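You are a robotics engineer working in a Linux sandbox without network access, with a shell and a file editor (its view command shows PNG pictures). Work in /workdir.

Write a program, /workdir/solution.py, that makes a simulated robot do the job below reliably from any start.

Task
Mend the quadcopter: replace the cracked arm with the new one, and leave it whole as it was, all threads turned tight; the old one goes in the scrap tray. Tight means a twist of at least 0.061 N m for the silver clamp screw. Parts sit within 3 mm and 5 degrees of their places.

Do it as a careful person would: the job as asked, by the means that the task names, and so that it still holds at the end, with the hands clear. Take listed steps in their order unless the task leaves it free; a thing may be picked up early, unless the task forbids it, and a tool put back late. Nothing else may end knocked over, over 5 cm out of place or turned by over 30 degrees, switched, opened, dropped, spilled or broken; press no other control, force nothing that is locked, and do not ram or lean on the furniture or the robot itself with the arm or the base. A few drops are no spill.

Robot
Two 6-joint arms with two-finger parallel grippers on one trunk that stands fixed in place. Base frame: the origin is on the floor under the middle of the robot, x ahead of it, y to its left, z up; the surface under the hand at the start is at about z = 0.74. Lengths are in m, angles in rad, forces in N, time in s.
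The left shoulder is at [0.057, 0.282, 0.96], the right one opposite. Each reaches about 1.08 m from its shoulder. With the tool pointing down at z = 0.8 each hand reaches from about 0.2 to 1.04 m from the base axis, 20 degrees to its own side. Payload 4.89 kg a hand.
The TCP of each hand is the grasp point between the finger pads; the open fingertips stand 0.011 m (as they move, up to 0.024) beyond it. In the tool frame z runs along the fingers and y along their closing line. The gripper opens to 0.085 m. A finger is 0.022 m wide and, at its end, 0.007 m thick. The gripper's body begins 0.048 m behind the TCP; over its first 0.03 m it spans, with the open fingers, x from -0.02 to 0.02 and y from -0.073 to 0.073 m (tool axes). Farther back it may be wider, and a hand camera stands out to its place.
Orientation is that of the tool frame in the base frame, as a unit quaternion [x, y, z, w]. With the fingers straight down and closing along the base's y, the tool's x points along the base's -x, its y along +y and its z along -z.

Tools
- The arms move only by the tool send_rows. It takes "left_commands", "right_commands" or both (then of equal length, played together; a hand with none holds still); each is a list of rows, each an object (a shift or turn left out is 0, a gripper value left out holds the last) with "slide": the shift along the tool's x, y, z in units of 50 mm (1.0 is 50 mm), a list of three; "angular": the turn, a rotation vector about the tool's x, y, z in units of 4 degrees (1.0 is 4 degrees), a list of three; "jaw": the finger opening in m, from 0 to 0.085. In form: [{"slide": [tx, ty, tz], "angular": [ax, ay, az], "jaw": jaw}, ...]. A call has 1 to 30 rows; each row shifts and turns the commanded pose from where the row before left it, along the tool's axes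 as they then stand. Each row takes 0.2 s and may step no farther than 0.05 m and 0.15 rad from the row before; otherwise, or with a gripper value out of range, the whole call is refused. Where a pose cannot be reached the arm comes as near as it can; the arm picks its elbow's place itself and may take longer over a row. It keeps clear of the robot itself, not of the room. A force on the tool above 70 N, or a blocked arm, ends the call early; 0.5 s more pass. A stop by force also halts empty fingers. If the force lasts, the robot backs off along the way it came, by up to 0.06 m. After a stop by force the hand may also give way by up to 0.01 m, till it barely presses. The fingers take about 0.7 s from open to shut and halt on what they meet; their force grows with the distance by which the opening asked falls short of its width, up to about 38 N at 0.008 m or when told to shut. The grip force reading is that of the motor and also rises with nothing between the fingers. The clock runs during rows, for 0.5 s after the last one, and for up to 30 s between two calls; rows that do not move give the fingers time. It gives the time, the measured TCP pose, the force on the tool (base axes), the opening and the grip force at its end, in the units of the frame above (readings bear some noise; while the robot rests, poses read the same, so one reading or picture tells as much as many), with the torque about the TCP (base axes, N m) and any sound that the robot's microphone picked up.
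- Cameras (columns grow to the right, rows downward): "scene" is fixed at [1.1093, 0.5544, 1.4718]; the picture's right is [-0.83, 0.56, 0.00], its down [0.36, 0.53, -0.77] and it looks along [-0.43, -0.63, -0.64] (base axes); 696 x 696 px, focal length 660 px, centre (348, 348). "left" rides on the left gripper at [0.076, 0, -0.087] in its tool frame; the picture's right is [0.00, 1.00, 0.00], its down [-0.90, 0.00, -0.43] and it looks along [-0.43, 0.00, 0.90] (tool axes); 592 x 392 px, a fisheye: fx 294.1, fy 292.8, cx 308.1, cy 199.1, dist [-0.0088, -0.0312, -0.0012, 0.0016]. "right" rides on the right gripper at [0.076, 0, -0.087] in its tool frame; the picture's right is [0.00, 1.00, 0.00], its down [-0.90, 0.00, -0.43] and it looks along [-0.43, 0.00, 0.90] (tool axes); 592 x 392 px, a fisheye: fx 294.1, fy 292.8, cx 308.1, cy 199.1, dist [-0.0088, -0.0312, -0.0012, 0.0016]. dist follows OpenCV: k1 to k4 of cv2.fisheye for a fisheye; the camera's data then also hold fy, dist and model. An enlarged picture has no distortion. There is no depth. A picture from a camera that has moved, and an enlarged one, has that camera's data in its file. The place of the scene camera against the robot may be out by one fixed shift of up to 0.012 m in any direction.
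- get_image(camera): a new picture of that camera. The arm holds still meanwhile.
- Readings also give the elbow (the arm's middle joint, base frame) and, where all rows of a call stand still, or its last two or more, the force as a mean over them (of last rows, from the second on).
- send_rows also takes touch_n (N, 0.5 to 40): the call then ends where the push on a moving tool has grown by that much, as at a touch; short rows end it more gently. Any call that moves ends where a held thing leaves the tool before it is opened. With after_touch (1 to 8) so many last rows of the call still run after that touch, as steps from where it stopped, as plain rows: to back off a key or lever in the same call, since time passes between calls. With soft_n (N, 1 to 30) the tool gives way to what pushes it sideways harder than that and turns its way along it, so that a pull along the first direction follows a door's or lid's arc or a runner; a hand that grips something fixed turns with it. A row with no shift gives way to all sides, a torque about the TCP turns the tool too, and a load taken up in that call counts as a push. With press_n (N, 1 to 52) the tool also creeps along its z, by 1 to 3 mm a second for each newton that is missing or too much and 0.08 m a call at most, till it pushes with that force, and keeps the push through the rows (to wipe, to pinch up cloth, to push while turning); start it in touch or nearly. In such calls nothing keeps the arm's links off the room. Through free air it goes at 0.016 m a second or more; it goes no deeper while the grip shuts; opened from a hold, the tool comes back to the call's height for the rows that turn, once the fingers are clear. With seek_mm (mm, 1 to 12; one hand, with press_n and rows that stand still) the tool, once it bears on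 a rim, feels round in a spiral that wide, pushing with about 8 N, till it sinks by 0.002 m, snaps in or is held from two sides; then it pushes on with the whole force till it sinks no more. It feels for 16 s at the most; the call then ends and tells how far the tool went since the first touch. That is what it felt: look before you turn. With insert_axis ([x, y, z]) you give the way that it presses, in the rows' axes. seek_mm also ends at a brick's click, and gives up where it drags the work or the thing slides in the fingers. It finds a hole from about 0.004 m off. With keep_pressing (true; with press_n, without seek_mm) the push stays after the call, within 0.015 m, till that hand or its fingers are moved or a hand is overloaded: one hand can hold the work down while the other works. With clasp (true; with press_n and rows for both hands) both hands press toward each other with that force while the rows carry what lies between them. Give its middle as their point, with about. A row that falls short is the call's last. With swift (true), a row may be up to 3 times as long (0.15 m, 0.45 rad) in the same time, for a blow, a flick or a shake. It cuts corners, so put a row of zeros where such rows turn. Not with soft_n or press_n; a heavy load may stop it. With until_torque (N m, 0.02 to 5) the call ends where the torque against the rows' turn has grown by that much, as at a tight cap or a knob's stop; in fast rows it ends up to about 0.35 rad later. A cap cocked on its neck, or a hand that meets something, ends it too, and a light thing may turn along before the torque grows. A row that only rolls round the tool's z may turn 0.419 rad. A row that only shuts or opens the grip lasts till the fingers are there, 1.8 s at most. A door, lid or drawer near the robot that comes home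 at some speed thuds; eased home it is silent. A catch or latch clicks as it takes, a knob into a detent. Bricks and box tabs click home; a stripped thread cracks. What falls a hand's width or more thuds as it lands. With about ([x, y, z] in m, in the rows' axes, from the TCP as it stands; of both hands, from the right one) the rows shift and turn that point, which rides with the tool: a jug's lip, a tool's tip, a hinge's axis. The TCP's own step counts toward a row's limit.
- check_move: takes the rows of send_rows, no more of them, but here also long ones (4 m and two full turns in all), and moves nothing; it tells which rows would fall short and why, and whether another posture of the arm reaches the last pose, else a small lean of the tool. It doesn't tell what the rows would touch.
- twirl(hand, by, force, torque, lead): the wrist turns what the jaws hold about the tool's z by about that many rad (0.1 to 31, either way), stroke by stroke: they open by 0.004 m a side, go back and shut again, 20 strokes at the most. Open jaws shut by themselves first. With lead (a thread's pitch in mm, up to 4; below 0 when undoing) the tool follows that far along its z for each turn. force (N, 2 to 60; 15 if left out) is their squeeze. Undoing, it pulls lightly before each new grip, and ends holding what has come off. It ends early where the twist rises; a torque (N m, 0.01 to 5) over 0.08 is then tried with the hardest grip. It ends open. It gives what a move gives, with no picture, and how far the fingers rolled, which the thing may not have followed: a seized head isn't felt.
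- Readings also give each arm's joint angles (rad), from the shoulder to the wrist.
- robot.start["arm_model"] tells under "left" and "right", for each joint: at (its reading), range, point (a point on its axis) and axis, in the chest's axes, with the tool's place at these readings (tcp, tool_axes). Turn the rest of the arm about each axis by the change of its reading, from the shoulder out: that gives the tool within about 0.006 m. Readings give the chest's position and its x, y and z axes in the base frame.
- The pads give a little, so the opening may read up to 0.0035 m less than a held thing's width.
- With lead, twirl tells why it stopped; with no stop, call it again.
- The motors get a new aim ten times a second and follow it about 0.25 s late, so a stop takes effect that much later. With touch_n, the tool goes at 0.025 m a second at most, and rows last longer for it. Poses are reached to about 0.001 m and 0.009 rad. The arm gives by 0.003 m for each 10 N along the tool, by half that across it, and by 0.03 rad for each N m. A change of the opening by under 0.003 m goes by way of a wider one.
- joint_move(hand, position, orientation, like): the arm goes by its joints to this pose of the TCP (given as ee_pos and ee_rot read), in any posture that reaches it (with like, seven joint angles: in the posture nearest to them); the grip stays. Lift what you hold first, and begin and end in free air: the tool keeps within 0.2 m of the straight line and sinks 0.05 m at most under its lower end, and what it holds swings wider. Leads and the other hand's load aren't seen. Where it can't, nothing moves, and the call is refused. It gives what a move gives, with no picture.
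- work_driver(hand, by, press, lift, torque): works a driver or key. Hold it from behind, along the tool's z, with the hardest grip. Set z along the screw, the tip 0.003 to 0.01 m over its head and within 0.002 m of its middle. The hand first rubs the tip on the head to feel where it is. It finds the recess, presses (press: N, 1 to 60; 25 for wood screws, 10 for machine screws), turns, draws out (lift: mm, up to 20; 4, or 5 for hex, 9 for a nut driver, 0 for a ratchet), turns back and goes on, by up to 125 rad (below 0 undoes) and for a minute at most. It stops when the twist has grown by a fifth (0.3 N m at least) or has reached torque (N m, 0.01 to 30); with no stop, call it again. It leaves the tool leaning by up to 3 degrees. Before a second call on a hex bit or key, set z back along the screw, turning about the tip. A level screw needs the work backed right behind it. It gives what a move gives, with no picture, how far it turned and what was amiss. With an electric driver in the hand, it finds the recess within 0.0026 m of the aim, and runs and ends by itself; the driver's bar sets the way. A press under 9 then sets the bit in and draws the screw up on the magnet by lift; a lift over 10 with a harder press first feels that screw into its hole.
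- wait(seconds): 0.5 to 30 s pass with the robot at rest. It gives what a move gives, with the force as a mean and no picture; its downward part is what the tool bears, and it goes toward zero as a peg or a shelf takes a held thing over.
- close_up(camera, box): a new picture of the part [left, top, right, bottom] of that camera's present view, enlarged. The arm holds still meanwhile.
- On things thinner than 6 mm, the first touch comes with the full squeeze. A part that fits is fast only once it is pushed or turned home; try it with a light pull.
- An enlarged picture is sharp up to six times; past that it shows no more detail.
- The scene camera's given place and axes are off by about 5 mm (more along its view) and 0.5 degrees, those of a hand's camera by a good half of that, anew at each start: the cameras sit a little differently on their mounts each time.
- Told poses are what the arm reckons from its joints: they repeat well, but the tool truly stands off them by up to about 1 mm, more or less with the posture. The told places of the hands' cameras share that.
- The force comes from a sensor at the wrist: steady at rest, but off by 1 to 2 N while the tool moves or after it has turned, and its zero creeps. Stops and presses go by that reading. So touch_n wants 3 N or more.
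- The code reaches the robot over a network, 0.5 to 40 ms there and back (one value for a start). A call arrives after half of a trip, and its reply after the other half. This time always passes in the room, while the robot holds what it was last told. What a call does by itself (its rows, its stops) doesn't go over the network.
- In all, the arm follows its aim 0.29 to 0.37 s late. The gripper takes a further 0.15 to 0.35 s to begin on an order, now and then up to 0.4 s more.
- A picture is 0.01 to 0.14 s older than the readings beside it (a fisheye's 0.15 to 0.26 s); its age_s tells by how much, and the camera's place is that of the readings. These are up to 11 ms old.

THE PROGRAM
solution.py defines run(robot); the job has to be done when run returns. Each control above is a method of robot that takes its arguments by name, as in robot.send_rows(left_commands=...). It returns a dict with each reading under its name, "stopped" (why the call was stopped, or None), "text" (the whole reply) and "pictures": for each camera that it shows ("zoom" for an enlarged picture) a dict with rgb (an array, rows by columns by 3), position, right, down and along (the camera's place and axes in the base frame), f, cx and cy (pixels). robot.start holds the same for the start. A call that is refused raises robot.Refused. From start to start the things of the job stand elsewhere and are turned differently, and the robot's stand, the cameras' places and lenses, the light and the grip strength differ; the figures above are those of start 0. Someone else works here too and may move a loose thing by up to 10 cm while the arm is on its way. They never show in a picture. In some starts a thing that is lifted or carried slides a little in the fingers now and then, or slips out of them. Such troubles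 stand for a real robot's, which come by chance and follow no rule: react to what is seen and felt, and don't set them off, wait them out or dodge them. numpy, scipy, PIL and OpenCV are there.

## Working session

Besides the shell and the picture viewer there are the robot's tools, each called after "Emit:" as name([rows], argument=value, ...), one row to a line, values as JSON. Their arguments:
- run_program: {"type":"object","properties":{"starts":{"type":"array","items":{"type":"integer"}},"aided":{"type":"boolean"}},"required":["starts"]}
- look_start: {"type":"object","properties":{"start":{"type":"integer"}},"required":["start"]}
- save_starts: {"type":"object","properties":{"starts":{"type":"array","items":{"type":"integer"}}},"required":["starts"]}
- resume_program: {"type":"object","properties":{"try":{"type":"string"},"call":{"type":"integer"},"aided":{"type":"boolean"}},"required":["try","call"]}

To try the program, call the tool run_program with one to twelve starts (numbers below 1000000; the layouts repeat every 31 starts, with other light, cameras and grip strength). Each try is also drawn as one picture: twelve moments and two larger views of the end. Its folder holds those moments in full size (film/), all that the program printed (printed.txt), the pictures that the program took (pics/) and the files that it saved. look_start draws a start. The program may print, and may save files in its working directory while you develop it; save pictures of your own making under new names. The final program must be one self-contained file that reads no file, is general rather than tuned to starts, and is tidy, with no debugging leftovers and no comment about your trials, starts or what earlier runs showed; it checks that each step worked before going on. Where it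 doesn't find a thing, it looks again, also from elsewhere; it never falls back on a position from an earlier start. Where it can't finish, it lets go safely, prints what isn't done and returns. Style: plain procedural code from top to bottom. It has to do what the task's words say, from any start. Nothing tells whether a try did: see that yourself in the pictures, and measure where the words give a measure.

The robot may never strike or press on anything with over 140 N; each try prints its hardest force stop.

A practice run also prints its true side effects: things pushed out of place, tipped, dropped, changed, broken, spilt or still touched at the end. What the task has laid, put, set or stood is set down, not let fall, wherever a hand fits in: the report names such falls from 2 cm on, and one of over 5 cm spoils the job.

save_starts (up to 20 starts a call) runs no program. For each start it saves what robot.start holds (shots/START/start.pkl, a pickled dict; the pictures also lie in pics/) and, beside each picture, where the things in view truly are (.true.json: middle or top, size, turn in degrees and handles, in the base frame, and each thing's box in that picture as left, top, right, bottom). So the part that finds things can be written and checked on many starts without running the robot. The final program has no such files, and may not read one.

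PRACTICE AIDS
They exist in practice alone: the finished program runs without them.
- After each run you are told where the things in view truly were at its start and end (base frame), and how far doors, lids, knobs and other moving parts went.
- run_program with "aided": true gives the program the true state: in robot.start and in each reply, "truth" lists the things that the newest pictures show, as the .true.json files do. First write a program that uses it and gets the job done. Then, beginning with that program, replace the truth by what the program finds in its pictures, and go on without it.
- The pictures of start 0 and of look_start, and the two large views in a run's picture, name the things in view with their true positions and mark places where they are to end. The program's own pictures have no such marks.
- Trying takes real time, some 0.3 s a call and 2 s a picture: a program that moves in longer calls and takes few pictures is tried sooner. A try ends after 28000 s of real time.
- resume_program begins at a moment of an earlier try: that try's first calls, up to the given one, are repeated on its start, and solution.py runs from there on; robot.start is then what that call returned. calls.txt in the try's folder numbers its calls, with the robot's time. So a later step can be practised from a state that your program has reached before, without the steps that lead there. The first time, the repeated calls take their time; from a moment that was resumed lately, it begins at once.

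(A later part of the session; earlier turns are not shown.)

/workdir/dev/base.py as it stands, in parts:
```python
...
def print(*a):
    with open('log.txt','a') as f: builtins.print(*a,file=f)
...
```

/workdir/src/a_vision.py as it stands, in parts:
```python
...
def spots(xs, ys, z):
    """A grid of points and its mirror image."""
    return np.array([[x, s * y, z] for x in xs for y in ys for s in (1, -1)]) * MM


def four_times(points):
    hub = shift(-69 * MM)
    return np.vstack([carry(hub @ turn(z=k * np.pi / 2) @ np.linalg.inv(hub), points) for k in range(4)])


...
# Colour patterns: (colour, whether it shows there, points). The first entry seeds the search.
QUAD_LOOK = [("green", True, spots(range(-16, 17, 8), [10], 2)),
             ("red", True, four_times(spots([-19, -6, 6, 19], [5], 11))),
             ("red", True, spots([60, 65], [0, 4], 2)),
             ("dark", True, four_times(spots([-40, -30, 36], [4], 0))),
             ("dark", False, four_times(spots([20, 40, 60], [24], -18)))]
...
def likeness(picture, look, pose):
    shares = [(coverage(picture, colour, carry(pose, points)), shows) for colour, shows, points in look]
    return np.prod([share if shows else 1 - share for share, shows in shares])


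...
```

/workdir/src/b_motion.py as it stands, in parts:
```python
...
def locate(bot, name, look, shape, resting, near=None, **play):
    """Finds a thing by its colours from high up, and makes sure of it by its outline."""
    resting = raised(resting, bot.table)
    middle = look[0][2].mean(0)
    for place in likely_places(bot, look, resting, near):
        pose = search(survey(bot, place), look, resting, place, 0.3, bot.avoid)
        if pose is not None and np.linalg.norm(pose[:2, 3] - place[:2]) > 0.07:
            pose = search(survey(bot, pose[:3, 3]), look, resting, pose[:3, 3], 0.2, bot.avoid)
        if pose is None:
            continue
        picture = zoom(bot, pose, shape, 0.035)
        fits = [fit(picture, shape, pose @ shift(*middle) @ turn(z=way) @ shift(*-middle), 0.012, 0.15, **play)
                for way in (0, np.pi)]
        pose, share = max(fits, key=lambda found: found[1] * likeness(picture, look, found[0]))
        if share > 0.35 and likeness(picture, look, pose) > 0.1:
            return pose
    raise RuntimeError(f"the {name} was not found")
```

```bash
cd /workdir; cat src/c_job.py
```

```text
# ---------------------------------------------------------------- the quadcopter

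SEAT_HEIGHT = 24 * MM
BOARD_HEIGHT = 6 * MM
HEAD_TOP = 16 * MM
PART_WIDTH = 16 * MM
PART_OPENING = 26 * MM


def stow_hand(bot, hand):
    working, bot.hand = bot.hand, hand
    move(bot, shift(0.35, 0.55 if hand == "left" else -0.55, bot.table + SURVEY_HEIGHT))
    bot.hand = working


def suits(hand, seat):
    roll, spare, _ = posture(hand, raised(seat, 0.06))
    return abs(roll) < WRIST_LIMIT and spare > 0.012


def calibrate_camera(bot):
    """Looks at the clamp from all round to learn how the camera sits on its mount."""
    views = []
    marks = spots([-21, 21], [10], 11)
    for roll, ahead, height in ((0, 0.02, 0.12), (0, 0, 0.06), (2.1, 0, 0.06), (-2.1, 0, 0.06), (-2.8, 0.07, 0.07)):
        move(bot, reachable(bot, rolled_to(bot, raised(bot.seat, height), roll) @ shift(ahead)), jaw=0.06)
        picture = zoom(bot, bot.seat, SCREWED_CLAMP, 0.02)
        fits = [fit(picture, SCREWED_CLAMP, raised(bot.seat, z), 0.014, 0.03, rise=0.01) for z in (-0.006, 0, 0.006)]
        pose, share = max(fits, key=lambda found: found[1])
        if share > 0.5:
            views.append((picture, project(picture, carry(pose, marks))))
    if len(views) < 4:
        return False

    def unpack(values):
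        return (nudge(np.eye(4), values[:6] * np.repeat([0.003, 0.005], 3)),
                bot.seat @ shift(*values[6:9] * 0.01) @ turn(z=values[9] * 0.1))

    def errors(values):
        mount, seat = unpack(values)
        misses = [(project(dict(picture, pose=picture["pose"] @ mount), carry(seat, marks)) - pixels) / picture["f"]
                  for picture, pixels in views]
        return np.r_[np.ravel(misses) / 0.001, values]

    solution = least_squares(errors, np.zeros(10))
    if np.abs(solution.fun[:-10]).max() > 6:
        return False
    mount, bot.seat = unpack(solution.x)
    bot.mount = bot.mount @ mount
    return True


def feel_height(bot):
    """Touches a screw's head, since pictures alone mix up the height of the camera and of the work."""
    head = reachable(bot, bot.seat @ shift(SCREWS[0] * MM, 0, HEAD_TOP + FINGERTIP))
    move(bot, raised(head, 0.016), jaw=0.003)
    if not lower(bot, raised(head, -0.014)):
        return False
    error = hand_pose(bot)[2, 3] - head[2, 3]
    camera = hand_pose(bot) @ bot.camera
    bot.mount = bot.mount @ between(camera, raised(camera, error))
    bot.seat = raised(bot.seat, error)
    bot.table = bot.seat[2, 3] - SEAT_HEIGHT
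    rise(bot, 0.02)
    return True


def find_cracked_arm(bot):
    stow_hand(bot, "right")
    for _ in range(3):
        bot.seat = locate(bot, "cracked arm", QUAD_LOOK, SCREWED_CLAMP, shift(z=SEAT_HEIGHT), rise=0.002)
        if bot.hand == "left" and not suits("left", bot.seat) and suits("right", bot.seat):
            stow_hand(bot, "left")
            bot.hand, bot.mount = "right", np.eye(4)
        elif calibrate_camera(bot) and feel_height(bot):
            bot.avoid = carry(bot.seat, four_times(spots([0, 27], [0], 0))[4:])
            return
    raise RuntimeError("the clamp could not be measured")


def check_seat(bot, shape=RAILS):
    """Measures the seat anew, as the quadcopter has some play on its board."""
    seat, share = measure(bot, shape, bot.seat, 0.004, 0.04)
    if share < 0.5:
        move(bot, reachable(bot, bot.seat @ shift(0.09, 0, 0.09)), step=0.02)
        seat, share = measure(bot, shape, bot.seat, 0.02, 0.25, rise=0.002)
    if share < 0.5:
        raise RuntimeError("the quadcopter is no longer in its place")
    bot.seat = seat


def look_at_clamp(bot):
    travel_near(bot, reachable(bot, bot.seat @ shift(0.03, 0, 0.065)))
    check_seat(bot, np.vstack([RAILS, CLAMP]))


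def travel_near(bot, goal, jaw=None):
    """Goes straight to a pose close by, else over the top."""
    (move if distance(hand_pose(bot), goal) < 0.08 else travel)(bot, goal, jaw=jaw)


# ---------------------------------------------------------------- the screws

HEAD_WIDTH = 7.7 * MM
HEAD_OPENING = 13.5 * MM
STROKE = 5.7
LEAD = 0.8 * MM / (2 * np.pi)
TIGHT = 0.075


def straddle(bot, x):
    """Puts the open fingertips on either side of a screw's head. Gives that pose."""
    head = rolled_to(bot, bot.seat @ shift(x * MM, 0, HEAD_TOP - 4 * MM + FINGERTIP), 0)
    arrive(bot, raised(head, 0.018), jaw=HEAD_OPENING)
    lower(bot, head)
    if hand_pose(bot)[2, 3] - head[2, 3] > 2 * MM:
        raise RuntimeError("the fingers do not get round a screw's head")
    return head


def stroke(bot, head, start, angle, pace=0.41, **options):
    """Takes the head with the wrist rolled to start and turns it, following its thread."""
    send(bot, [{"jaw": HEAD_OPENING}] + roll_rows(start - wrist_roll(bot, hand_pose(bot))))
    climb = LEAD * angle
    rows = line_rows(hand_pose(bot), raised(head, max(0, -climb)) @ turn(z=start)) + [{"jaw": 0.0}]
    if options:
        send(bot, rows)
        rows = []
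    half = roll_rows(angle / 2, pace)
    follow = line_rows(head, raised(head, climb))
    return send(bot, rows + (half + follow if angle > 0 else follow + half) + half, **options)


def leave_screw(bot):
    set_jaw(bot, HEAD_OPENING)
    rise(bot, 0.02)


def undo_screw(bot, x, strokes):
    head = straddle(bot, x)
    for _ in range(strokes + 4):
        stroke(bot, head, -STROKE / 2, STROKE)
        if grips(bot, HEAD_WIDTH):
            strokes -= 1
            head = raised(head, 0.3 * MM)
            if strokes <= 0 and lifts_freely(bot, 4 * MM):
                rise(bot, -3 * MM)
                leave_screw(bot)
                return
    raise RuntimeError("a screw does not come free")


def feels_tight(bot, head):
    """Tries the twist in short strokes, allowing for how the sensor drifts as the wrist rolls."""
    idle = []
    for angle in (-0.8, 0.7):
        send(bot, [{"jaw": HEAD_OPENING}] + roll_rows(angle - wrist_roll(bot, hand_pose(bot))))
        idle.append(reading(bot, "ft_torque")[2])
    drift = (idle[0] - idle[1]) / 1.5
    limit = float(TIGHT + max(0.6 * drift, 0.1 * drift))
    return any(stroke(bot, head, start, -0.7, 0.09, until_torque=limit) and grips(bot, HEAD_WIDTH)
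               for start in (0.7, 0.35, 0.0))


def drive_screw(bot, x, strokes):
    """Turns a screw in until the fingertips slip on its head. Tells whether it then feels tight."""
    head = straddle(bot, x)
    for _ in range(strokes):
        stroke(bot, head, STROKE / 2, -STROKE)
    tight = feels_tight(bot, head)
    leave_screw(bot)
    return tight


def head_is_down(bot, x):
    pose, share = measure(bot, HEADS[x], bot.seat, 0.004, 0)
    return share > 0.4 and distance(pose, bot.seat) < 0.5 * MM


def undo_screws(bot):
    for x in SCREWS:
        look_at_clamp(bot)
        undo_screw(bot, x, 5)


def tighten_screws(bot):
    loose = list(SCREWS[::-1])
    look_at_clamp(bot)
    for strokes in (6, 3, 3, 3):
        for x in list(loose):
            tight = drive_screw(bot, x, strokes)
            look_at_clamp(bot)
            if tight and head_is_down(bot, x):
                loose.remove(x)
    if loose:
        raise RuntimeError(f"{len(loose)} of the screws did not prove tight")


# ---------------------------------------------------------------- the clamp

CLAMP_GRIP = shift(z=4 * MM + FINGERTIP)


def in_hand(bot, shape, held, slants=(0.0,)):
    """Measures how a held part sits in the hand; None if it isn't there."""
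    if not grips(bot, PART_WIDTH):
        return None
    hand = hand_pose(bot)
    picture = zoom(bot, hand @ held, shape)
    pads = hand @ shift(z=4 * MM - FINGERTIP)
    fits = [fit(picture, shape, pads @ turn(y=slant) @ between(pads, hand @ held), 0.008, 0.02,
                rise=0.002, pitch=0.05) for slant in slants]
    pose, share = max(fits, key=lambda found: found[1])
    return between(hand, pose) if share > 0.5 else None


def grip_clamp(bot, clamp):
    grip = reachable(bot, clamp @ CLAMP_GRIP)
    arrive(bot, raised(grip, 0.03), jaw=PART_OPENING)
    lower(bot, grip)
    set_jaw(bot, 0.0)
    return grips(bot, PART_WIDTH)


def release(bot, by=0.04):
    set_jaw(bot, PART_OPENING)
    rise(bot, by)


def set_clamp_aside(bot):
    """Stands the clamp, with its screws in it, on the freer side of the arm."""
    move(bot, reachable(bot, bot.seat @ shift(0.04, 0, 0.1)))
    picture, room = snap(bot), spots(range(-30, 31, 10), [0, 10, 20], 0)
    spot = min((bot.seat @ shift(0.006, side, BOARD_HEIGHT - SEAT_HEIGHT) for side in (-0.055, 0.055)),
               key=lambda place: coverage(picture, "dark", carry(place, room)))
    for _ in range(3):
        look_at_clamp(bot)
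        if grip_clamp(bot, bot.seat) and lifts_freely(bot, 8 * MM):
            break
        release(bot)
        for x in SCREWS:
            look_at_clamp(bot)
            undo_screw(bot, x, 1)
    else:
        raise RuntimeError("the clamp does not come off")
    down = reachable(bot, spot @ CLAMP_GRIP)
    rise(bot, 0.021, step=0.005)
    move(bot, raised(down, 0.047), raised(down, 0.014), step=0.012)
    lower(bot, raised(down, -0.005))
    bot.clamp = hand_pose(bot) @ np.linalg.inv(CLAMP_GRIP)
    release(bot, 0.05)


def find_clamp(bot):
    for _ in range(3):
        travel_near(bot, reachable(bot, bot.clamp @ shift(0.03, 0, 0.08)))
        clamp, share = measure(bot, CLAMP, bot.clamp, 0.008, 0.2, rise=0.001)
        if share > 0.5:
            return clamp
        bot.clamp = locate(bot, "clamp", CLAMP_LOOK, CLAMP, shift(z=BOARD_HEIGHT), bot.clamp, rise=0.004)
    raise RuntimeError("the clamp does not stand upright")


def put_clamp_back(bot):
    for _ in range(4):
        bot.clamp = find_clamp(bot)
        held = np.linalg.inv(CLAMP_GRIP)
        if grip_clamp(bot, bot.clamp):
            above = raised(bot.seat, 0.023) @ CLAMP_GRIP
            rise(bot, above[2, 3] - hand_pose(bot)[2, 3], step=0.006)
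            move(bot, above, step=0.012)
            held = in_hand(bot, CLAMP, held)
            if held is not None:
                lower_onto_pin(bot, held, 0.016)
                bot.clamp = bot.seat
            elif grips(bot, PART_WIDTH):
                move(bot, raised(bot.clamp, 0.04) @ CLAMP_GRIP, step=0.012)
                lower(bot, raised(bot.clamp, -0.005) @ CLAMP_GRIP)
        release(bot)
        move(bot, reachable(bot, bot.seat @ shift(0.03, 0, 0.065)))
        check_seat(bot)
        if is_seated(bot, CLAMP):
            return
    raise RuntimeError("the clamp does not sit on the arm")


def lower_onto_pin(bot, held, height):
    """Lowers a held part onto the seat, feeling round a little if it catches. Gives the gap that is left."""
    home = bot.seat @ np.linalg.inv(held)
    for x, y in ((0, 0), (0.6, 0), (-0.6, 0), (0, 0.6), (0, -0.6), (0, 0)):
        aim = home @ shift(x * MM, y * MM)
        arrive(bot, raised(aim, height), step=0.008)
        lower(bot, raised(aim, -0.004), force=5)
        gap = hand_pose(bot)[2, 3] - home[2, 3]
        if gap < 2 * MM or not grips(bot, PART_WIDTH):
            break
    return gap


def is_seated(bot, shape):
    pose, share = measure(bot, shape, bot.seat, 0.004, 0.1, rise=0.003, pitch=0.01)
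    off = between(bot.seat, pose)
    return share > 0.5 and np.linalg.norm(off[:3, 3]) < 1.5 * MM and np.linalg.norm(rotvec(off)) < 0.06


# ---------------------------------------------------------------- the arms

ARM_GRIP_HEIGHT = FINGERTIP - 10 * MM
ARM_LYING = shift(z=8.6 * MM) @ turn(y=-0.105)


def find_arm(bot, name, look, near):
    return locate(bot, name, look, ARM, shift(z=13 * MM) @ turn(y=-0.05), near, rise=0.004, pitch=0.05)


def grip_places(bot, picture, arm):
    """Places along a loose arm for the fingers, those with the most room first."""
    def crowding(x):
        beside = carry(arm, spots(range(x - 12, x + 13, 4), [12, 16, 20], 0))
        wider = carry(arm, spots(range(x - 18, x + 19, 6), [20, 28, 36], 0))
        beside[:, 2], wider[:, 2] = bot.table + 0.012, bot.table + 0.03
        return coverage(picture, "wood", beside) + coverage(picture, "red", wider) + abs(x - 45) / 1000
    return sorted((45, 51, 57, 36, 15, 0, -12), key=crowding)


def pick_arm(bot, arm):
    """Picks up a loose arm. Gives how it sits in the hand, or None if the fingers did not get it."""
    travel(bot, reachable(bot, arm @ shift(0.08, 0, 0.1)), jaw=0.024)
    picture = zoom(bot, arm, ARM)
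    arm, share = fit(picture, ARM, arm, 0.01, 0.08, rise=0.008, pitch=0.08, roll=0.02)
    places = grip_places(bot, picture, arm)
    while share > 0.5 and places:
        along = shift(places[0] * MM, 0, ARM_GRIP_HEIGHT)
        places = [x for x in places if abs(x - places[0]) > 8]
        move(bot, reachable(bot, arm @ along) @ shift(z=0.04), step=0.02)
        arm, share = measure(bot, ARM, arm, 0.005, 0.04, rise=0.003, pitch=0.03, roll=0.01)
        if share < 0.5:
            break
        grip = reachable(bot, arm @ along)
        arrive(bot, grip @ shift(z=0.036))
        if lower(bot, grip):
            rise(bot, 0.5 * MM)
        if between(grip, hand_pose(bot))[2, 3] < 6 * MM:
            set_jaw(bot, 0.0)
            if grips(bot, PART_WIDTH):
                held = between(hand_pose(bot), arm)
                rise(bot, 0.03, step=0.006)
                return shift(held[0, 3], 0, held[2, 3]) @ turn(y=rotvec(held)[1])
            release(bot)
            break
        move(bot, grip @ shift(z=0.04), step=0.02)
    return None


def lay_arm(bot, held, place, height):
    """Lowers the held arm from a height over a place until it touches."""
    down = reachable(bot, place @ np.linalg.inv(held))
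    travel(bot, reachable(bot, raised(down, height)))
    return down


def lift_cracked_arm(bot):
    along = shift(45 * MM, 0, ARM_GRIP_HEIGHT)
    for _ in range(3):
        travel_near(bot, raised(bot.seat @ along, 0.045))
        check_seat(bot)
        arrive(bot, raised(bot.seat @ along, 0.02), jaw=PART_OPENING)
        lower(bot, bot.seat @ along)
        set_jaw(bot, 0.0)
        if grips(bot, PART_WIDTH) and lifts_freely(bot, 8 * MM) and lifts_freely(bot, 10 * MM):
            return np.linalg.inv(along)
        release(bot)
    raise RuntimeError("the cracked arm does not come out")


def find_tray(bot, near):
    return locate(bot, "scrap tray", TRAY_LOOK, TRAY, np.eye(4), near)


def tray_is_at(bot, tray):
    """Whether the tray's floor shows on both sides of the held arm, and its sides where they should be."""
    picture = snap(bot)
    seen, share = fit(picture, TRAY, tray, 0.01, 0.05)
    floor = carry(tray, spots(range(-60, 21, 10), [25, 32, 39], 4))
    return share > 0.25 and abs(between(tray, seen)[1, 3]) < 0.008 and coverage(picture, "red", floor) > 0.6


def scrap_cracked_arm(bot):
    held, tray = lift_cracked_arm(bot), None
    for _ in range(6):
        if held is not None and grips(bot, PART_WIDTH):
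            tray = find_tray(bot, tray)
            tray = min(tray, tray @ turn(z=np.pi), key=lambda pose: abs(wrist_roll(bot, pose)))
        if held is not None and grips(bot, PART_WIDTH):
            down = lay_arm(bot, held, tray @ shift(-41 * MM, 0, 4 * MM) @ ARM_LYING, 0.06)
            if not tray_is_at(bot, tray):
                continue
            lower(bot, raised(down, -0.006))
            if not tray_is_at(bot, tray):
                continue
            release(bot, 0.06)
            tray = find_tray(bot, tray)
            floor = carry(tray, spots(range(-80, 81, 4), range(2, 41, 4), 12))
            if coverage(snap(bot), "dark", floor) > 0.06:
                return
        held = pick_arm(bot, find_arm(bot, "cracked arm", OLD_LOOK, hand_pose(bot)))
    raise RuntimeError("the cracked arm does not lie in the tray")


def fit_new_arm(bot):
    near = None
    for _ in range(8):
        near = find_arm(bot, "new arm", NEW_LOOK, near)
        held = pick_arm(bot, near)
        if held is None:
            continue
        if grips(bot, PART_WIDTH) and held[0, 3] < -0.033:
            travel(bot, reachable(bot, bot.seat @ shift(0.05, 0, 0.028) @ np.linalg.inv(held)))
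            seen = in_hand(bot, ARM_ROOT, held, (0.0, -0.15, 0.15))
            if seen is not None and seen[0, 3] < -0.033 and abs(rotvec(seen)[1]) < 0.2:
                held = seen
                check_seat(bot)
                move(bot, raised(bot.seat, 0.022) @ np.linalg.inv(held), step=0.012)
                if lower_onto_pin(bot, held, 0.016) < 2 * MM:
                    release(bot)
                    check_seat(bot)
                    if is_seated(bot, ARM):
                        return
        if grips(bot, PART_WIDTH):
            down = lay_arm(bot, held, bot.seat @ shift(0.06, 0, BOARD_HEIGHT - SEAT_HEIGHT) @ ARM_LYING, 0.04)
            lower(bot, raised(down, -0.01))
        near = hand_pose(bot)
        release(bot)
    raise RuntimeError("the new arm does not sit in its place")


# ---------------------------------------------------------------- the job

def let_go(bot):
    """Sets down whatever is held, opens the fingers and lifts the hand clear."""
    if reading(bot, "finger_force") > 5 and reading(bot, "width") > 2 * MM:
        pose = hand_pose(bot)
        lower(bot, raised(pose, bot.table + FINGERTIP - pose[2, 3]))
        set_jaw(bot, min(0.085, float(reading(bot, "width")) + 0.007))
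    rise(bot, max(0.0, bot.table + 0.2 - hand_pose(bot)[2, 3]), step=0.03)


def run(robot):
    bot = SimpleNamespace(robot=robot, now=robot.start, hand="left", mount=np.eye(4), table=0.74, avoid=())
    steps = [("find the cracked arm", find_cracked_arm),
             ("undo the screws", undo_screws),
             ("take off the clamp", set_clamp_aside),
             ("lay the cracked arm in the tray", scrap_cracked_arm),
             ("fit the new arm", fit_new_arm),
             ("put the clamp back", put_clamp_back),
             ("tighten the screws", tighten_screws)]
    for index, (_, step) in enumerate(steps):
        try:
            step(bot)
        except (RuntimeError, robot.Refused) as trouble:
            print(f"Stopped, as {trouble}. Not done: {', '.join(name for name, _ in steps[index:])}.")
            break
    else:
        print("The new arm is fitted, both screws are tight and the cracked arm lies in the tray.")
    try:
        let_go(bot)
    except (RuntimeError, robot.Refused) as trouble:
        print(f"The hand is not clear, as {trouble}.")
```

```bash
cd /workdir; cat dev/hook.py dev/u.py dev/t_scene.py dev/build.sh
```

```text
# ================= development hook (not part of the final program)
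import pickle as _pk, sys as _sys, traceback as _tb
_S={'n':0,'truth':None,'k':0}
def _log(*a):
    with open('log.txt','a') as f: print(*a,file=f)
def _f(v,d=1): return '['+' '.join(f'{x:.{d}f}' for x in np.ravel(v))+']'
def _where():
    out=[];fr=_sys._getframe(2)
    while fr:
        n=fr.f_code.co_name
        if n=='run': break
        if n[0] not in '_<' and n not in('send','move'): out.append(n)
        fr=fr.f_back
    return '/'.join(out[::-1][-3:])
def _true(t):
    T=shift(*t['centre'])@turn(z=np.radians(t['yaw'])); n=t['name']
    if 'clamp' in n: return T@shift(0,0,-0.0055)
    if 'quad' in n: return T@turn(z=-np.pi/4)@shift(0.069,0,-0.014)
    if 'arm' in n: return T@turn(y=-np.radians(t['tilt']))@shift(-0.041,0,-0.008)
    return T@shift(0,0,-0.015)
class _Robot:
    def __init__(s,r): s.r=r; s.start=r.start; s.Refused=r.Refused
    def __getattr__(s,name):
        def _call(**k):
            r=getattr(s.r,name)(**k); _S['n']+=1; h='right' if 'right_commands' in k else 'left'
            if 'left_ee_pos' in r:
                extra=[l[:75] for l in r['text'].split('\n') if not l.startswith(('left','right','chest','clock'))]
                _log(_S['n'],_where(),'t',r['clock'],'p',_f(np.array(r[h+'_ee_pos'])*1e3),'F',_f(r[h+'_ft_force']),'Tz',r[h+'_ft_torque'][2],'w',round(r[h+'_width']*1e3,1),'g',r[h+'_finger_force'],'j6',r[h+'_joint angles'][-1],{a:round(b,3) for a,b in k.items() if 'comm' not in a} or '',extra or '')
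            else:
                for c,p in r['pictures'].items():
                    p['id']=_S['n']; p['truth']=r.get('truth'); p['where']=_where()
                    q={a:b for a,b in p.items() if a!='rgb'}; _pk.dump(q,open(f"k{_S['n']:03d}.pkl",'wb')); cv2.imwrite(f"k{_S['n']:03d}.png",p['rgb'][:,:,::-1])
                tr=' '.join(f"{t['name'][:3]}{_f(np.array(t['centre'])*1e3,0)}/{t['yaw']:.0f}/{t['tilt']}" for t in r.get('truth') or [] if 'centre' in t and any(n in t['name'] for n in ('clamp','arm','quad','tray')))
                _log(_S['n'],_where(),'PIC',k['camera'],'TRUTH' if tr else '',tr)
            return r
        return _call
_fit0=fit
def _fit(picture,shape,guess,*a,**k):
    pose,share=_fit0(picture,shape,guess,*a,**k)
    name=next((n for n,v in globals().items() if v is shape),'mixed' if len(shape)>40 else 'head')
    d=between(guess,pose); s=f"   fit {name} share {share:.2f} moved {_f(d[:3,3]*1e3)} {_f(np.degrees(rotvec(d)))} at {_f(pose[:3,3]*1e3)}"
    want={'TRAY':'tray','CLAMP':'red arm clamp','ARM':' arm','ARM_ROOT':' arm'}.get(name,'quadcopter')
    ts=[_true(t) for t in picture.get('truth') or [] if 'centre' in t and t['name'].endswith(want)]
    if ts:
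        d=between(min(ts,key=lambda T:distance(T,pose)),pose); s+=f" ERR {_f(d[:3,3]*1e3)} {_f(np.degrees(rotvec(d)))}"
    _log(s); _S['k']+=1
    with open('fits.pkl','ab') as f: _pk.dump(dict(id=picture.get('id'),name=name,shape=shape,guess=guess,pose=pose,share=share,a=a,k=k,where=picture.get('where')),f)
    return pose,share
fit=_fit
_search0=search
def _search(picture,look,*a,**k):
    T=_search0(picture,look,*a,**k); name=next((n for n,v in globals().items() if v is look),'?')
    _log('   search',name,None if T is None else f"{_f(T[:3,3]*1e3,0)} yaw {np.degrees(np.arctan2(T[1,0],T[0,0])):.0f} like {likeness(picture,look,T):.2f}")
    return T
search=_search
def _spy(name):
    f0=globals()[name]
    def _w(bot,*a,**k):
        r=f0(bot,*a,**k)
        s=f"{_f(r[:3,3]*1e3)} {_f(np.degrees(rotvec(r)))}" if isinstance(r,np.ndarray) and r.shape==(4,4) else r
        _log('   =>',name,s,f"mount {_f(bot.mount[:3,3]*1e3)} {_f(np.degrees(rotvec(bot.mount)),2)} seat {_f(bot.seat[:3,3]*1e3)}" if name in('calibrate_camera','feel_height') else '')
        if name=='feel_height': _pk.dump(dict(mount=bot.mount,seat=bot.seat),open('cal.pkl','wb'))
        return r
    globals()[name]=_w
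for _n in ('calibrate_camera','feel_height','lifts_freely','feels_tight','head_is_down','in_hand','lower_onto_pin','is_seated','tray_is_at','pick_arm','grip_places'):
    if _n in globals(): _spy(_n)
_run0=run
def run(robot):
    _run0(_Robot(robot))
import sys,pickle,glob,json,time,numpy as np,cv2
sys.path.insert(0,'/workdir/src')
from a_vision import *
from v0 import load,th,sheet,lab
np.set_printoptions(precision=2,suppress=True,linewidth=170)
def true_pose(t):
    T=shift(*t['centre'])@turn(z=np.radians(t['yaw']))
    n=t['name']
    if 'clamp' in n: return T@shift(0,0,-0.0055)
    if 'arm' in n: return T@turn(y=-np.radians(t['tilt']))@shift(-0.041,0,-0.008)
    if 'tray' in n: return T@shift(0,0,-0.015)
    return T
def diff(A,B):
    d=between(A,B); return np.r_[d[:3,3]*1e3,np.degrees(rotvec(d))]
def draw(pic,shape,pose,im=None,col=(0,255,255)):
    im=np.ascontiguousarray(pic['rgb']).copy() if im is None else im
    pts,n,s=outline(pic,shape,pose)
    for q in project(pic,carry(pose,pts)):
        if np.abs(q).max()<3000: cv2.circle(im,(int(round(q[0]*16)),int(round(q[1]*16))),16,col,-1,cv2.LINE_AA,4)
    return im
def kpic(d,n,cal=True):
    import os
    p=load(f'runs/{d}/k{n:03d}.pkl'); p['rgb']=np.ascontiguousarray(cv2.imread(f'runs/{d}/k{n:03d}.png')[:,:,::-1])
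    m=None
    if cal and os.path.exists(f'runs/{d}/cal.pkl') and 'find_cracked' not in p['where'] and 'calibrate' not in p['where'] and n>12 and p['rgb'].shape[0]<690: m=load(f'runs/{d}/cal.pkl')['mount']
    return develop(p,m)
def fits(d):
    out=[]
    with open(f'runs/{d}/fits.pkl','rb') as f:
        while True:
            try: out.append(pickle.load(f))
            except EOFError: return out
from u import *
for cam in ('scene','left'):
  R={}
  for s in range(31):
    st=load(f'shots/{s}/start.pkl'); tr=json.load(open(f'shots/{s}/pics/000_{cam}.true.json'))
    p=develop(st['pictures'][cam]); p['truth']=tr['things']
    for n,look,rest in (('red arm clamp',QUAD_LOOK,shift(z=0.764)),('new arm',NEW_LOOK,shift(z=0.753)@turn(y=-0.05)),('scrap tray',TRAY_LOOK,shift(z=0.74))):
        t0=time.time(); T=search(p,look,rest,(0.65,0),0.6)
        t=th(p,n)
        if T is None or not t: print(cam,s,n,'none',bool(t)); continue
        d=diff(true_pose(t[0]),T)
        if 'tray' in n: d[5]=(d[5]+90)%180-90
        r=(likeness(p,look,T),np.hypot(*d[:2]),abs(d[5]),time.time()-t0); R.setdefault(n,[]).append(r)
        if r[1]>25 or r[2]>10: print(cam,s,n,np.array(r))
  for n,v in R.items(): print(cam,n,np.percentile(v,[0,50,100],axis=0).T.ravel())
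#!/bin/sh
cd /workdir; cat src/a_vision.py src/b_motion.py src/c_job.py > src/final.py
if [ "$1" = final ]; then cp src/final.py solution.py; else cat src/final.py dev/hook.py > solution.py; fi
python -m pyflakes src/final.py 2>/dev/null; python -c "import ast;ast.parse(open('solution.py').read())"; wc -l src/final.py; awk 'length>120' src/final.py
```

```bash
cd /workdir; cut -c1-200 runs/010_start9/log.txt | head -40; ls runs/010_start9 | head -30; cat runs/010_start9/printed.txt
```

```text
1 find_cracked_arm/stow_hand t 3.5 p [349.7 -549.9 1059.7] F [0.3 -0.1 -0.3] Tz 0.02 w 85.1 g 0.0 j6 -0.857  
2 find_cracked_arm/locate/likely_places PIC scene TRUTH new[635 -92 761]/142/6 red[644 71 769]/-135/0 sil[653 80 766]/-90/0 sil[635 62 766]/-90/0 cra[615 42 772]/-135/0 lon[693 120 778]/-90/0
   search QUAD_LOOK None
3 locate/survey/travel t 5.8 p [500.4 250.1 1060.4] F [-0.6 0.4 1.4] Tz -0.01 w 85.1 g 0.1 j6 -0.003  
4 locate/survey/snap PIC left TRUTH new[635 -92 761]/142/6 red[644 71 769]/-135/0 sil[653 80 766]/-90/0 sil[635 62 766]/-90/0 cra[615 42 772]/-135/0 lon[693 120 778]/-90/0
   search QUAD_LOOK [638 72 764] yaw -136 like 0.31
5 locate/survey/travel t 8.3 p [637.8 71.9 1059.7] F [-0.6 0.2 1.0] Tz -0.01 w 85.1 g 0.1 j6 0.003  
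6 locate/survey/snap PIC left TRUTH new[635 -92 761]/142/6 red[644 71 769]/-135/0 sil[653 80 766]/-90/0 sil[635 62 766]/-90/0 cra[615 42 772]/-135/0 lon[693 120 778]/-90/0 scr[767 -132 755]/-89/0
   search QUAD_LOOK [640 72 764] yaw -136 like 0.43
7 find_cracked_arm/locate/zoom PIC left TRUTH new[635 -92 761]/142/6 red[644 71 769]/-135/0 sil[653 80 766]/-90/0 sil[635 62 766]/-90/0 cra[615 42 772]/-135/0 lon[693 120 778]/-90/0 scr[767 -132 755]/
   fit SCREWED_CLAMP share 0.87 moved [-0.1 0.1 1.9] [-0.0 -0.0 1.0] at [640.1 72.0 765.9] ERR [2.3 -3.5 1.9] [-0.0 -0.0 0.0]
   fit SCREWED_CLAMP share 0.85 moved [0.1 -0.1 1.8] [0.0 0.0 1.1] at [640.2 72.0 765.8] ERR [2.3 -3.4 1.8] [0.0 -0.0 -179.9]
8 locate/survey/travel t 10.7 p [499.9 0.8 1060.3] F [0.1 0.1 0.6] Tz -0.01 w 85.1 g 0.1 j6 -0.005  
9 locate/survey/snap PIC left TRUTH new[635 -92 761]/142/6 red[644 71 769]/-135/0 sil[653 80 766]/-90/0 sil[635 62 766]/-90/0 cra[615 42 772]/-135/0 lon[693 120 778]/-90/0 scr[767 -132 755]/-89/0
   search QUAD_LOOK [638 74 764] yaw -136 like 0.30
10 locate/survey/travel t 12.8 p [638.3 74.2 1059.9] F [-0.3 -0.3 0.9] Tz 0.0 w 85.1 g 0.1 j6 -0.003  
11 locate/survey/snap PIC left TRUTH new[635 -92 761]/142/6 red[644 71 769]/-135/0 sil[653 80 766]/-90/0 sil[635 62 766]/-90/0 cra[615 42 772]/-135/0 lon[693 120 778]/-90/0 scr[767 -132 755]/-89/0
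   search QUAD_LOOK [638 72 764] yaw -136 like 0.43
12 find_cracked_arm/locate/zoom PIC left TRUTH new[635 -92 761]/142/6 red[644 71 769]/-135/0 sil[653 80 766]/-90/0 sil[635 62 766]/-90/0 cra[615 42 772]/-135/0 lon[693 120 778]/-90/0 scr[767 -132 755]
   fit SCREWED_CLAMP share 0.87 moved [-1.5 1.5 2.3] [-0.0 -0.0 1.1] at [640.1 72.0 766.3] ERR [2.4 -3.5 2.3] [-0.0 -0.0 0.1]
   fit SCREWED_CLAMP share 0.86 moved [1.5 -1.5 2.3] [0.0 0.0 1.1] at [640.1 72.0 766.3] ERR [2.4 -3.5 2.3] [0.0 -0.0 -179.9]
13 find_cracked_arm/locate/likely_places PIC scene TRUTH new[635 -92 761]/142/6 red[644 71 769]/-135/0 sil[653 80 766]/-90/0 sil[635 62 766]/-90/0 cra[615 42 772]/-135/0 lon[693 120 778]/-90/0 scr[767
   search QUAD_LOOK None
14 locate/survey/travel t 16.0 p [500.1 -250.2 1059.9] F [-0.7 0.4 1.7] Tz 0.03 w 85.1 g 0.2 j6 -0.002  
15 locate/survey/snap PIC left TRUTH new[635 -92 761]/142/6 red[644 71 769]/-135/0 sil[653 80 766]/-90/0 sil[635 62 766]/-90/0 cra[615 42 772]/-135/0 scr[767 -132 755]/-89/0
   search QUAD_LOOK None
16 locate/survey/travel t 18.2 p [696.2 -210.1 1054.6] F [-0.5 0.3 0.8] Tz 0.0 w 85.1 g 0.1 j6 0.003  
17 locate/survey/snap PIC left TRUTH new[635 -92 761]/142/6 red[644 71 769]/-135/0 sil[653 80 766]/-90/0 sil[635 62 766]/-90/0 cra[615 42 772]/-135/0 scr[767 -132 755]/-89/0 lon[693 120 778]/-90/0
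   search QUAD_LOOK None
18 find_cracked_arm/locate/likely_places PIC scene TRUTH new[635 -92 761]/142/6 red[644 71 769]/-135/0 sil[653 80 766]/-90/0 sil[635 62 766]/-90/0 cra[615 42 772]/-135/0 scr[767 -132 755]/-89/0 lon[69
   search QUAD_LOOK None
19 locate/survey/travel t 20.6 p [789.5 3.7 1059.7] F [-0.2 0.0 1.1] Tz 0.01 w 85.1 g 0.2 j6 -0.003  
20 locate/survey/snap PIC left TRUTH new[635 -92 761]/142/6 red[644 71 769]/-135/0 sil[653 80 766]/-90/0 sil[635 62 766]/-90/0 cra[615 42 772]/-135/0 lon[693 120 778]/-90/0 scr[767 -132 755]/-89/0
   search QUAD_LOOK None
21 locate/survey/travel t 23.1 p [800.1 249.5 1060.0] F [-0.1 -0.1 0.6] Tz -0.01 w 85.1 g 0.1 j6 -0.002  
22 locate/survey/snap PIC left TRUTH new[635 -92 761]/142/6 red[644 71 769]/-135/0 sil[653 80 766]/-90/0 sil[635 62 766]/-90/0 cra[615 42 772]/-135/0 lon[693 120 778]/-90/0
   search QUAD_LOOK [640 72 764] yaw -136 like 0.25
23 locate/survey/travel t 25.5 p [640.1 71.7 1060.3] F [0.2 0.1 1.3] Tz 0.01 w 85.1 g 0.0 j6 0.0  
24 locate/survey/snap PIC left TRUTH new[635 -92 761]/142/6 red[644 71 769]/-135/0 sil[653 80 766]/-90/0 sil[635 62 766]/-90/0 cra[615 42 772]/-135/0 lon[693 120 778]/-90/0 scr[767 -132 755]/-89/0
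   search QUAD_LOOK [638 72 764] yaw -136 like 0.45
calls.txt
film
film.png
fits.pkl
k002.pkl
k002.png
k004.pkl
k004.png
k006.pkl
k006.png
k007.pkl
k007.png
k009.pkl
k009.png
k011.pkl
k011.png
k012.pkl
k012.png
k013.pkl
k013.png
k015.pkl
k015.png
k017.pkl
k017.png
k018.pkl
k018.png
k020.pkl
k020.png
k022.pkl
k022.png
Stopped, as the cracked arm was not found. Not done: find the cracked arm, undo the screws, take off the clamp, lay the cracked arm in the tray, fit the new arm, put the clamp back, tighten the screws.
```

```bash
cd /workdir; python - <<'E'
import re
p='src/a_vision.py'; s=open(p).read()
s=s.replace('''QUAD_LOOK = [("green", True, spots(range(-16, 17, 8), [10], 2)),
             ("red", True, four_times(spots([-19, -6, 6, 19], [5], 11))),
             ("red", True, spots([60, 65], [0, 4], 2)),
''','''QUAD_LOOK = [("red", True, spots([60, 65], [0, 4], 2)),
             ("red", True, four_times(spots([-19, -6, 6, 19], [5], 11))),
''')
open(p,'w').write(s)
p='src/b_motion.py'; s=open(p).read()
s=s.replace("likeness(picture, look, found[0])","likeness(bot.lens, look, found[0])").replace("likeness(picture, look, pose) > 0.1","likeness(bot.lens, look, pose) > 0.1")
open(p,'w').write(s)
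E
time python dev/t_scene.py; python -c "
import cv2;print(cv2.imread('runs/010_start9/k007.png').shape)"
```

```text
scene 3 new arm [  0.32 353.66  55.84   1.07]
scene 4 scrap tray [ 0.69 25.02  1.    1.38]
scene 19 new arm [  0.41  56.37 163.51   1.32]
scene red arm clamp [ 0.18  0.84  1.    1.12  9.66 17.36  0.    0.    3.    0.72  1.25  1.66]
scene new arm [  0.32   0.74   1.     2.31   9.67 353.66   0.     1.99 163.51   0.1    0.67   1.36]
scene scrap tray [ 0.62  0.82  1.    1.41 10.82 25.02  0.    1.   10.    0.72  1.2   1.65]
left 0 red arm clamp [  0.12 155.93 156.     1.71]
left 2 red arm clamp [  0.21 275.85  76.     1.61]
left 5 red arm clamp [  0.11 182.32  52.     1.75]
left 8 new arm [  0.32 365.83 139.59   0.35]
left 11 new arm [  0.24 456.63  22.93   0.32]
left 13 scrap tray [ 0.74  3.16 11.    0.81]
left 14 scrap tray [ 0.68 43.05 89.    1.02]
left 17 scrap tray [ 0.62 29.07 71.    0.97]
left 18 new arm [  0.43 291.01 166.5    0.49]
left 24 scrap tray [ 0.76 18.03 10.    0.8 ]
left 26 scrap tray [ 0.79  8.94 11.    0.84]
left 30 scrap tray [ 0.68 26.25  0.    0.96]
left red arm clamp [  0.11   0.25   0.93   1.12   3.35 275.85   0.     0.   156.     1.09   1.63   3.35]
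left new arm [  0.24   0.68   0.98   1.36   4.84 456.63   0.     1.99 166.5    0.16   0.49   1.21]
left scrap tray [ 0.62  0.76  0.89  1.41  8.49 43.05  0.    2.   89.    0.68  0.97  2.21]
(592, 592, 3)
real	3m18.887s
user	3m13.952s
sys	0m17.809s
```

```bash
cd /workdir; dev/build.sh
```

```text
952 src/final.py
```

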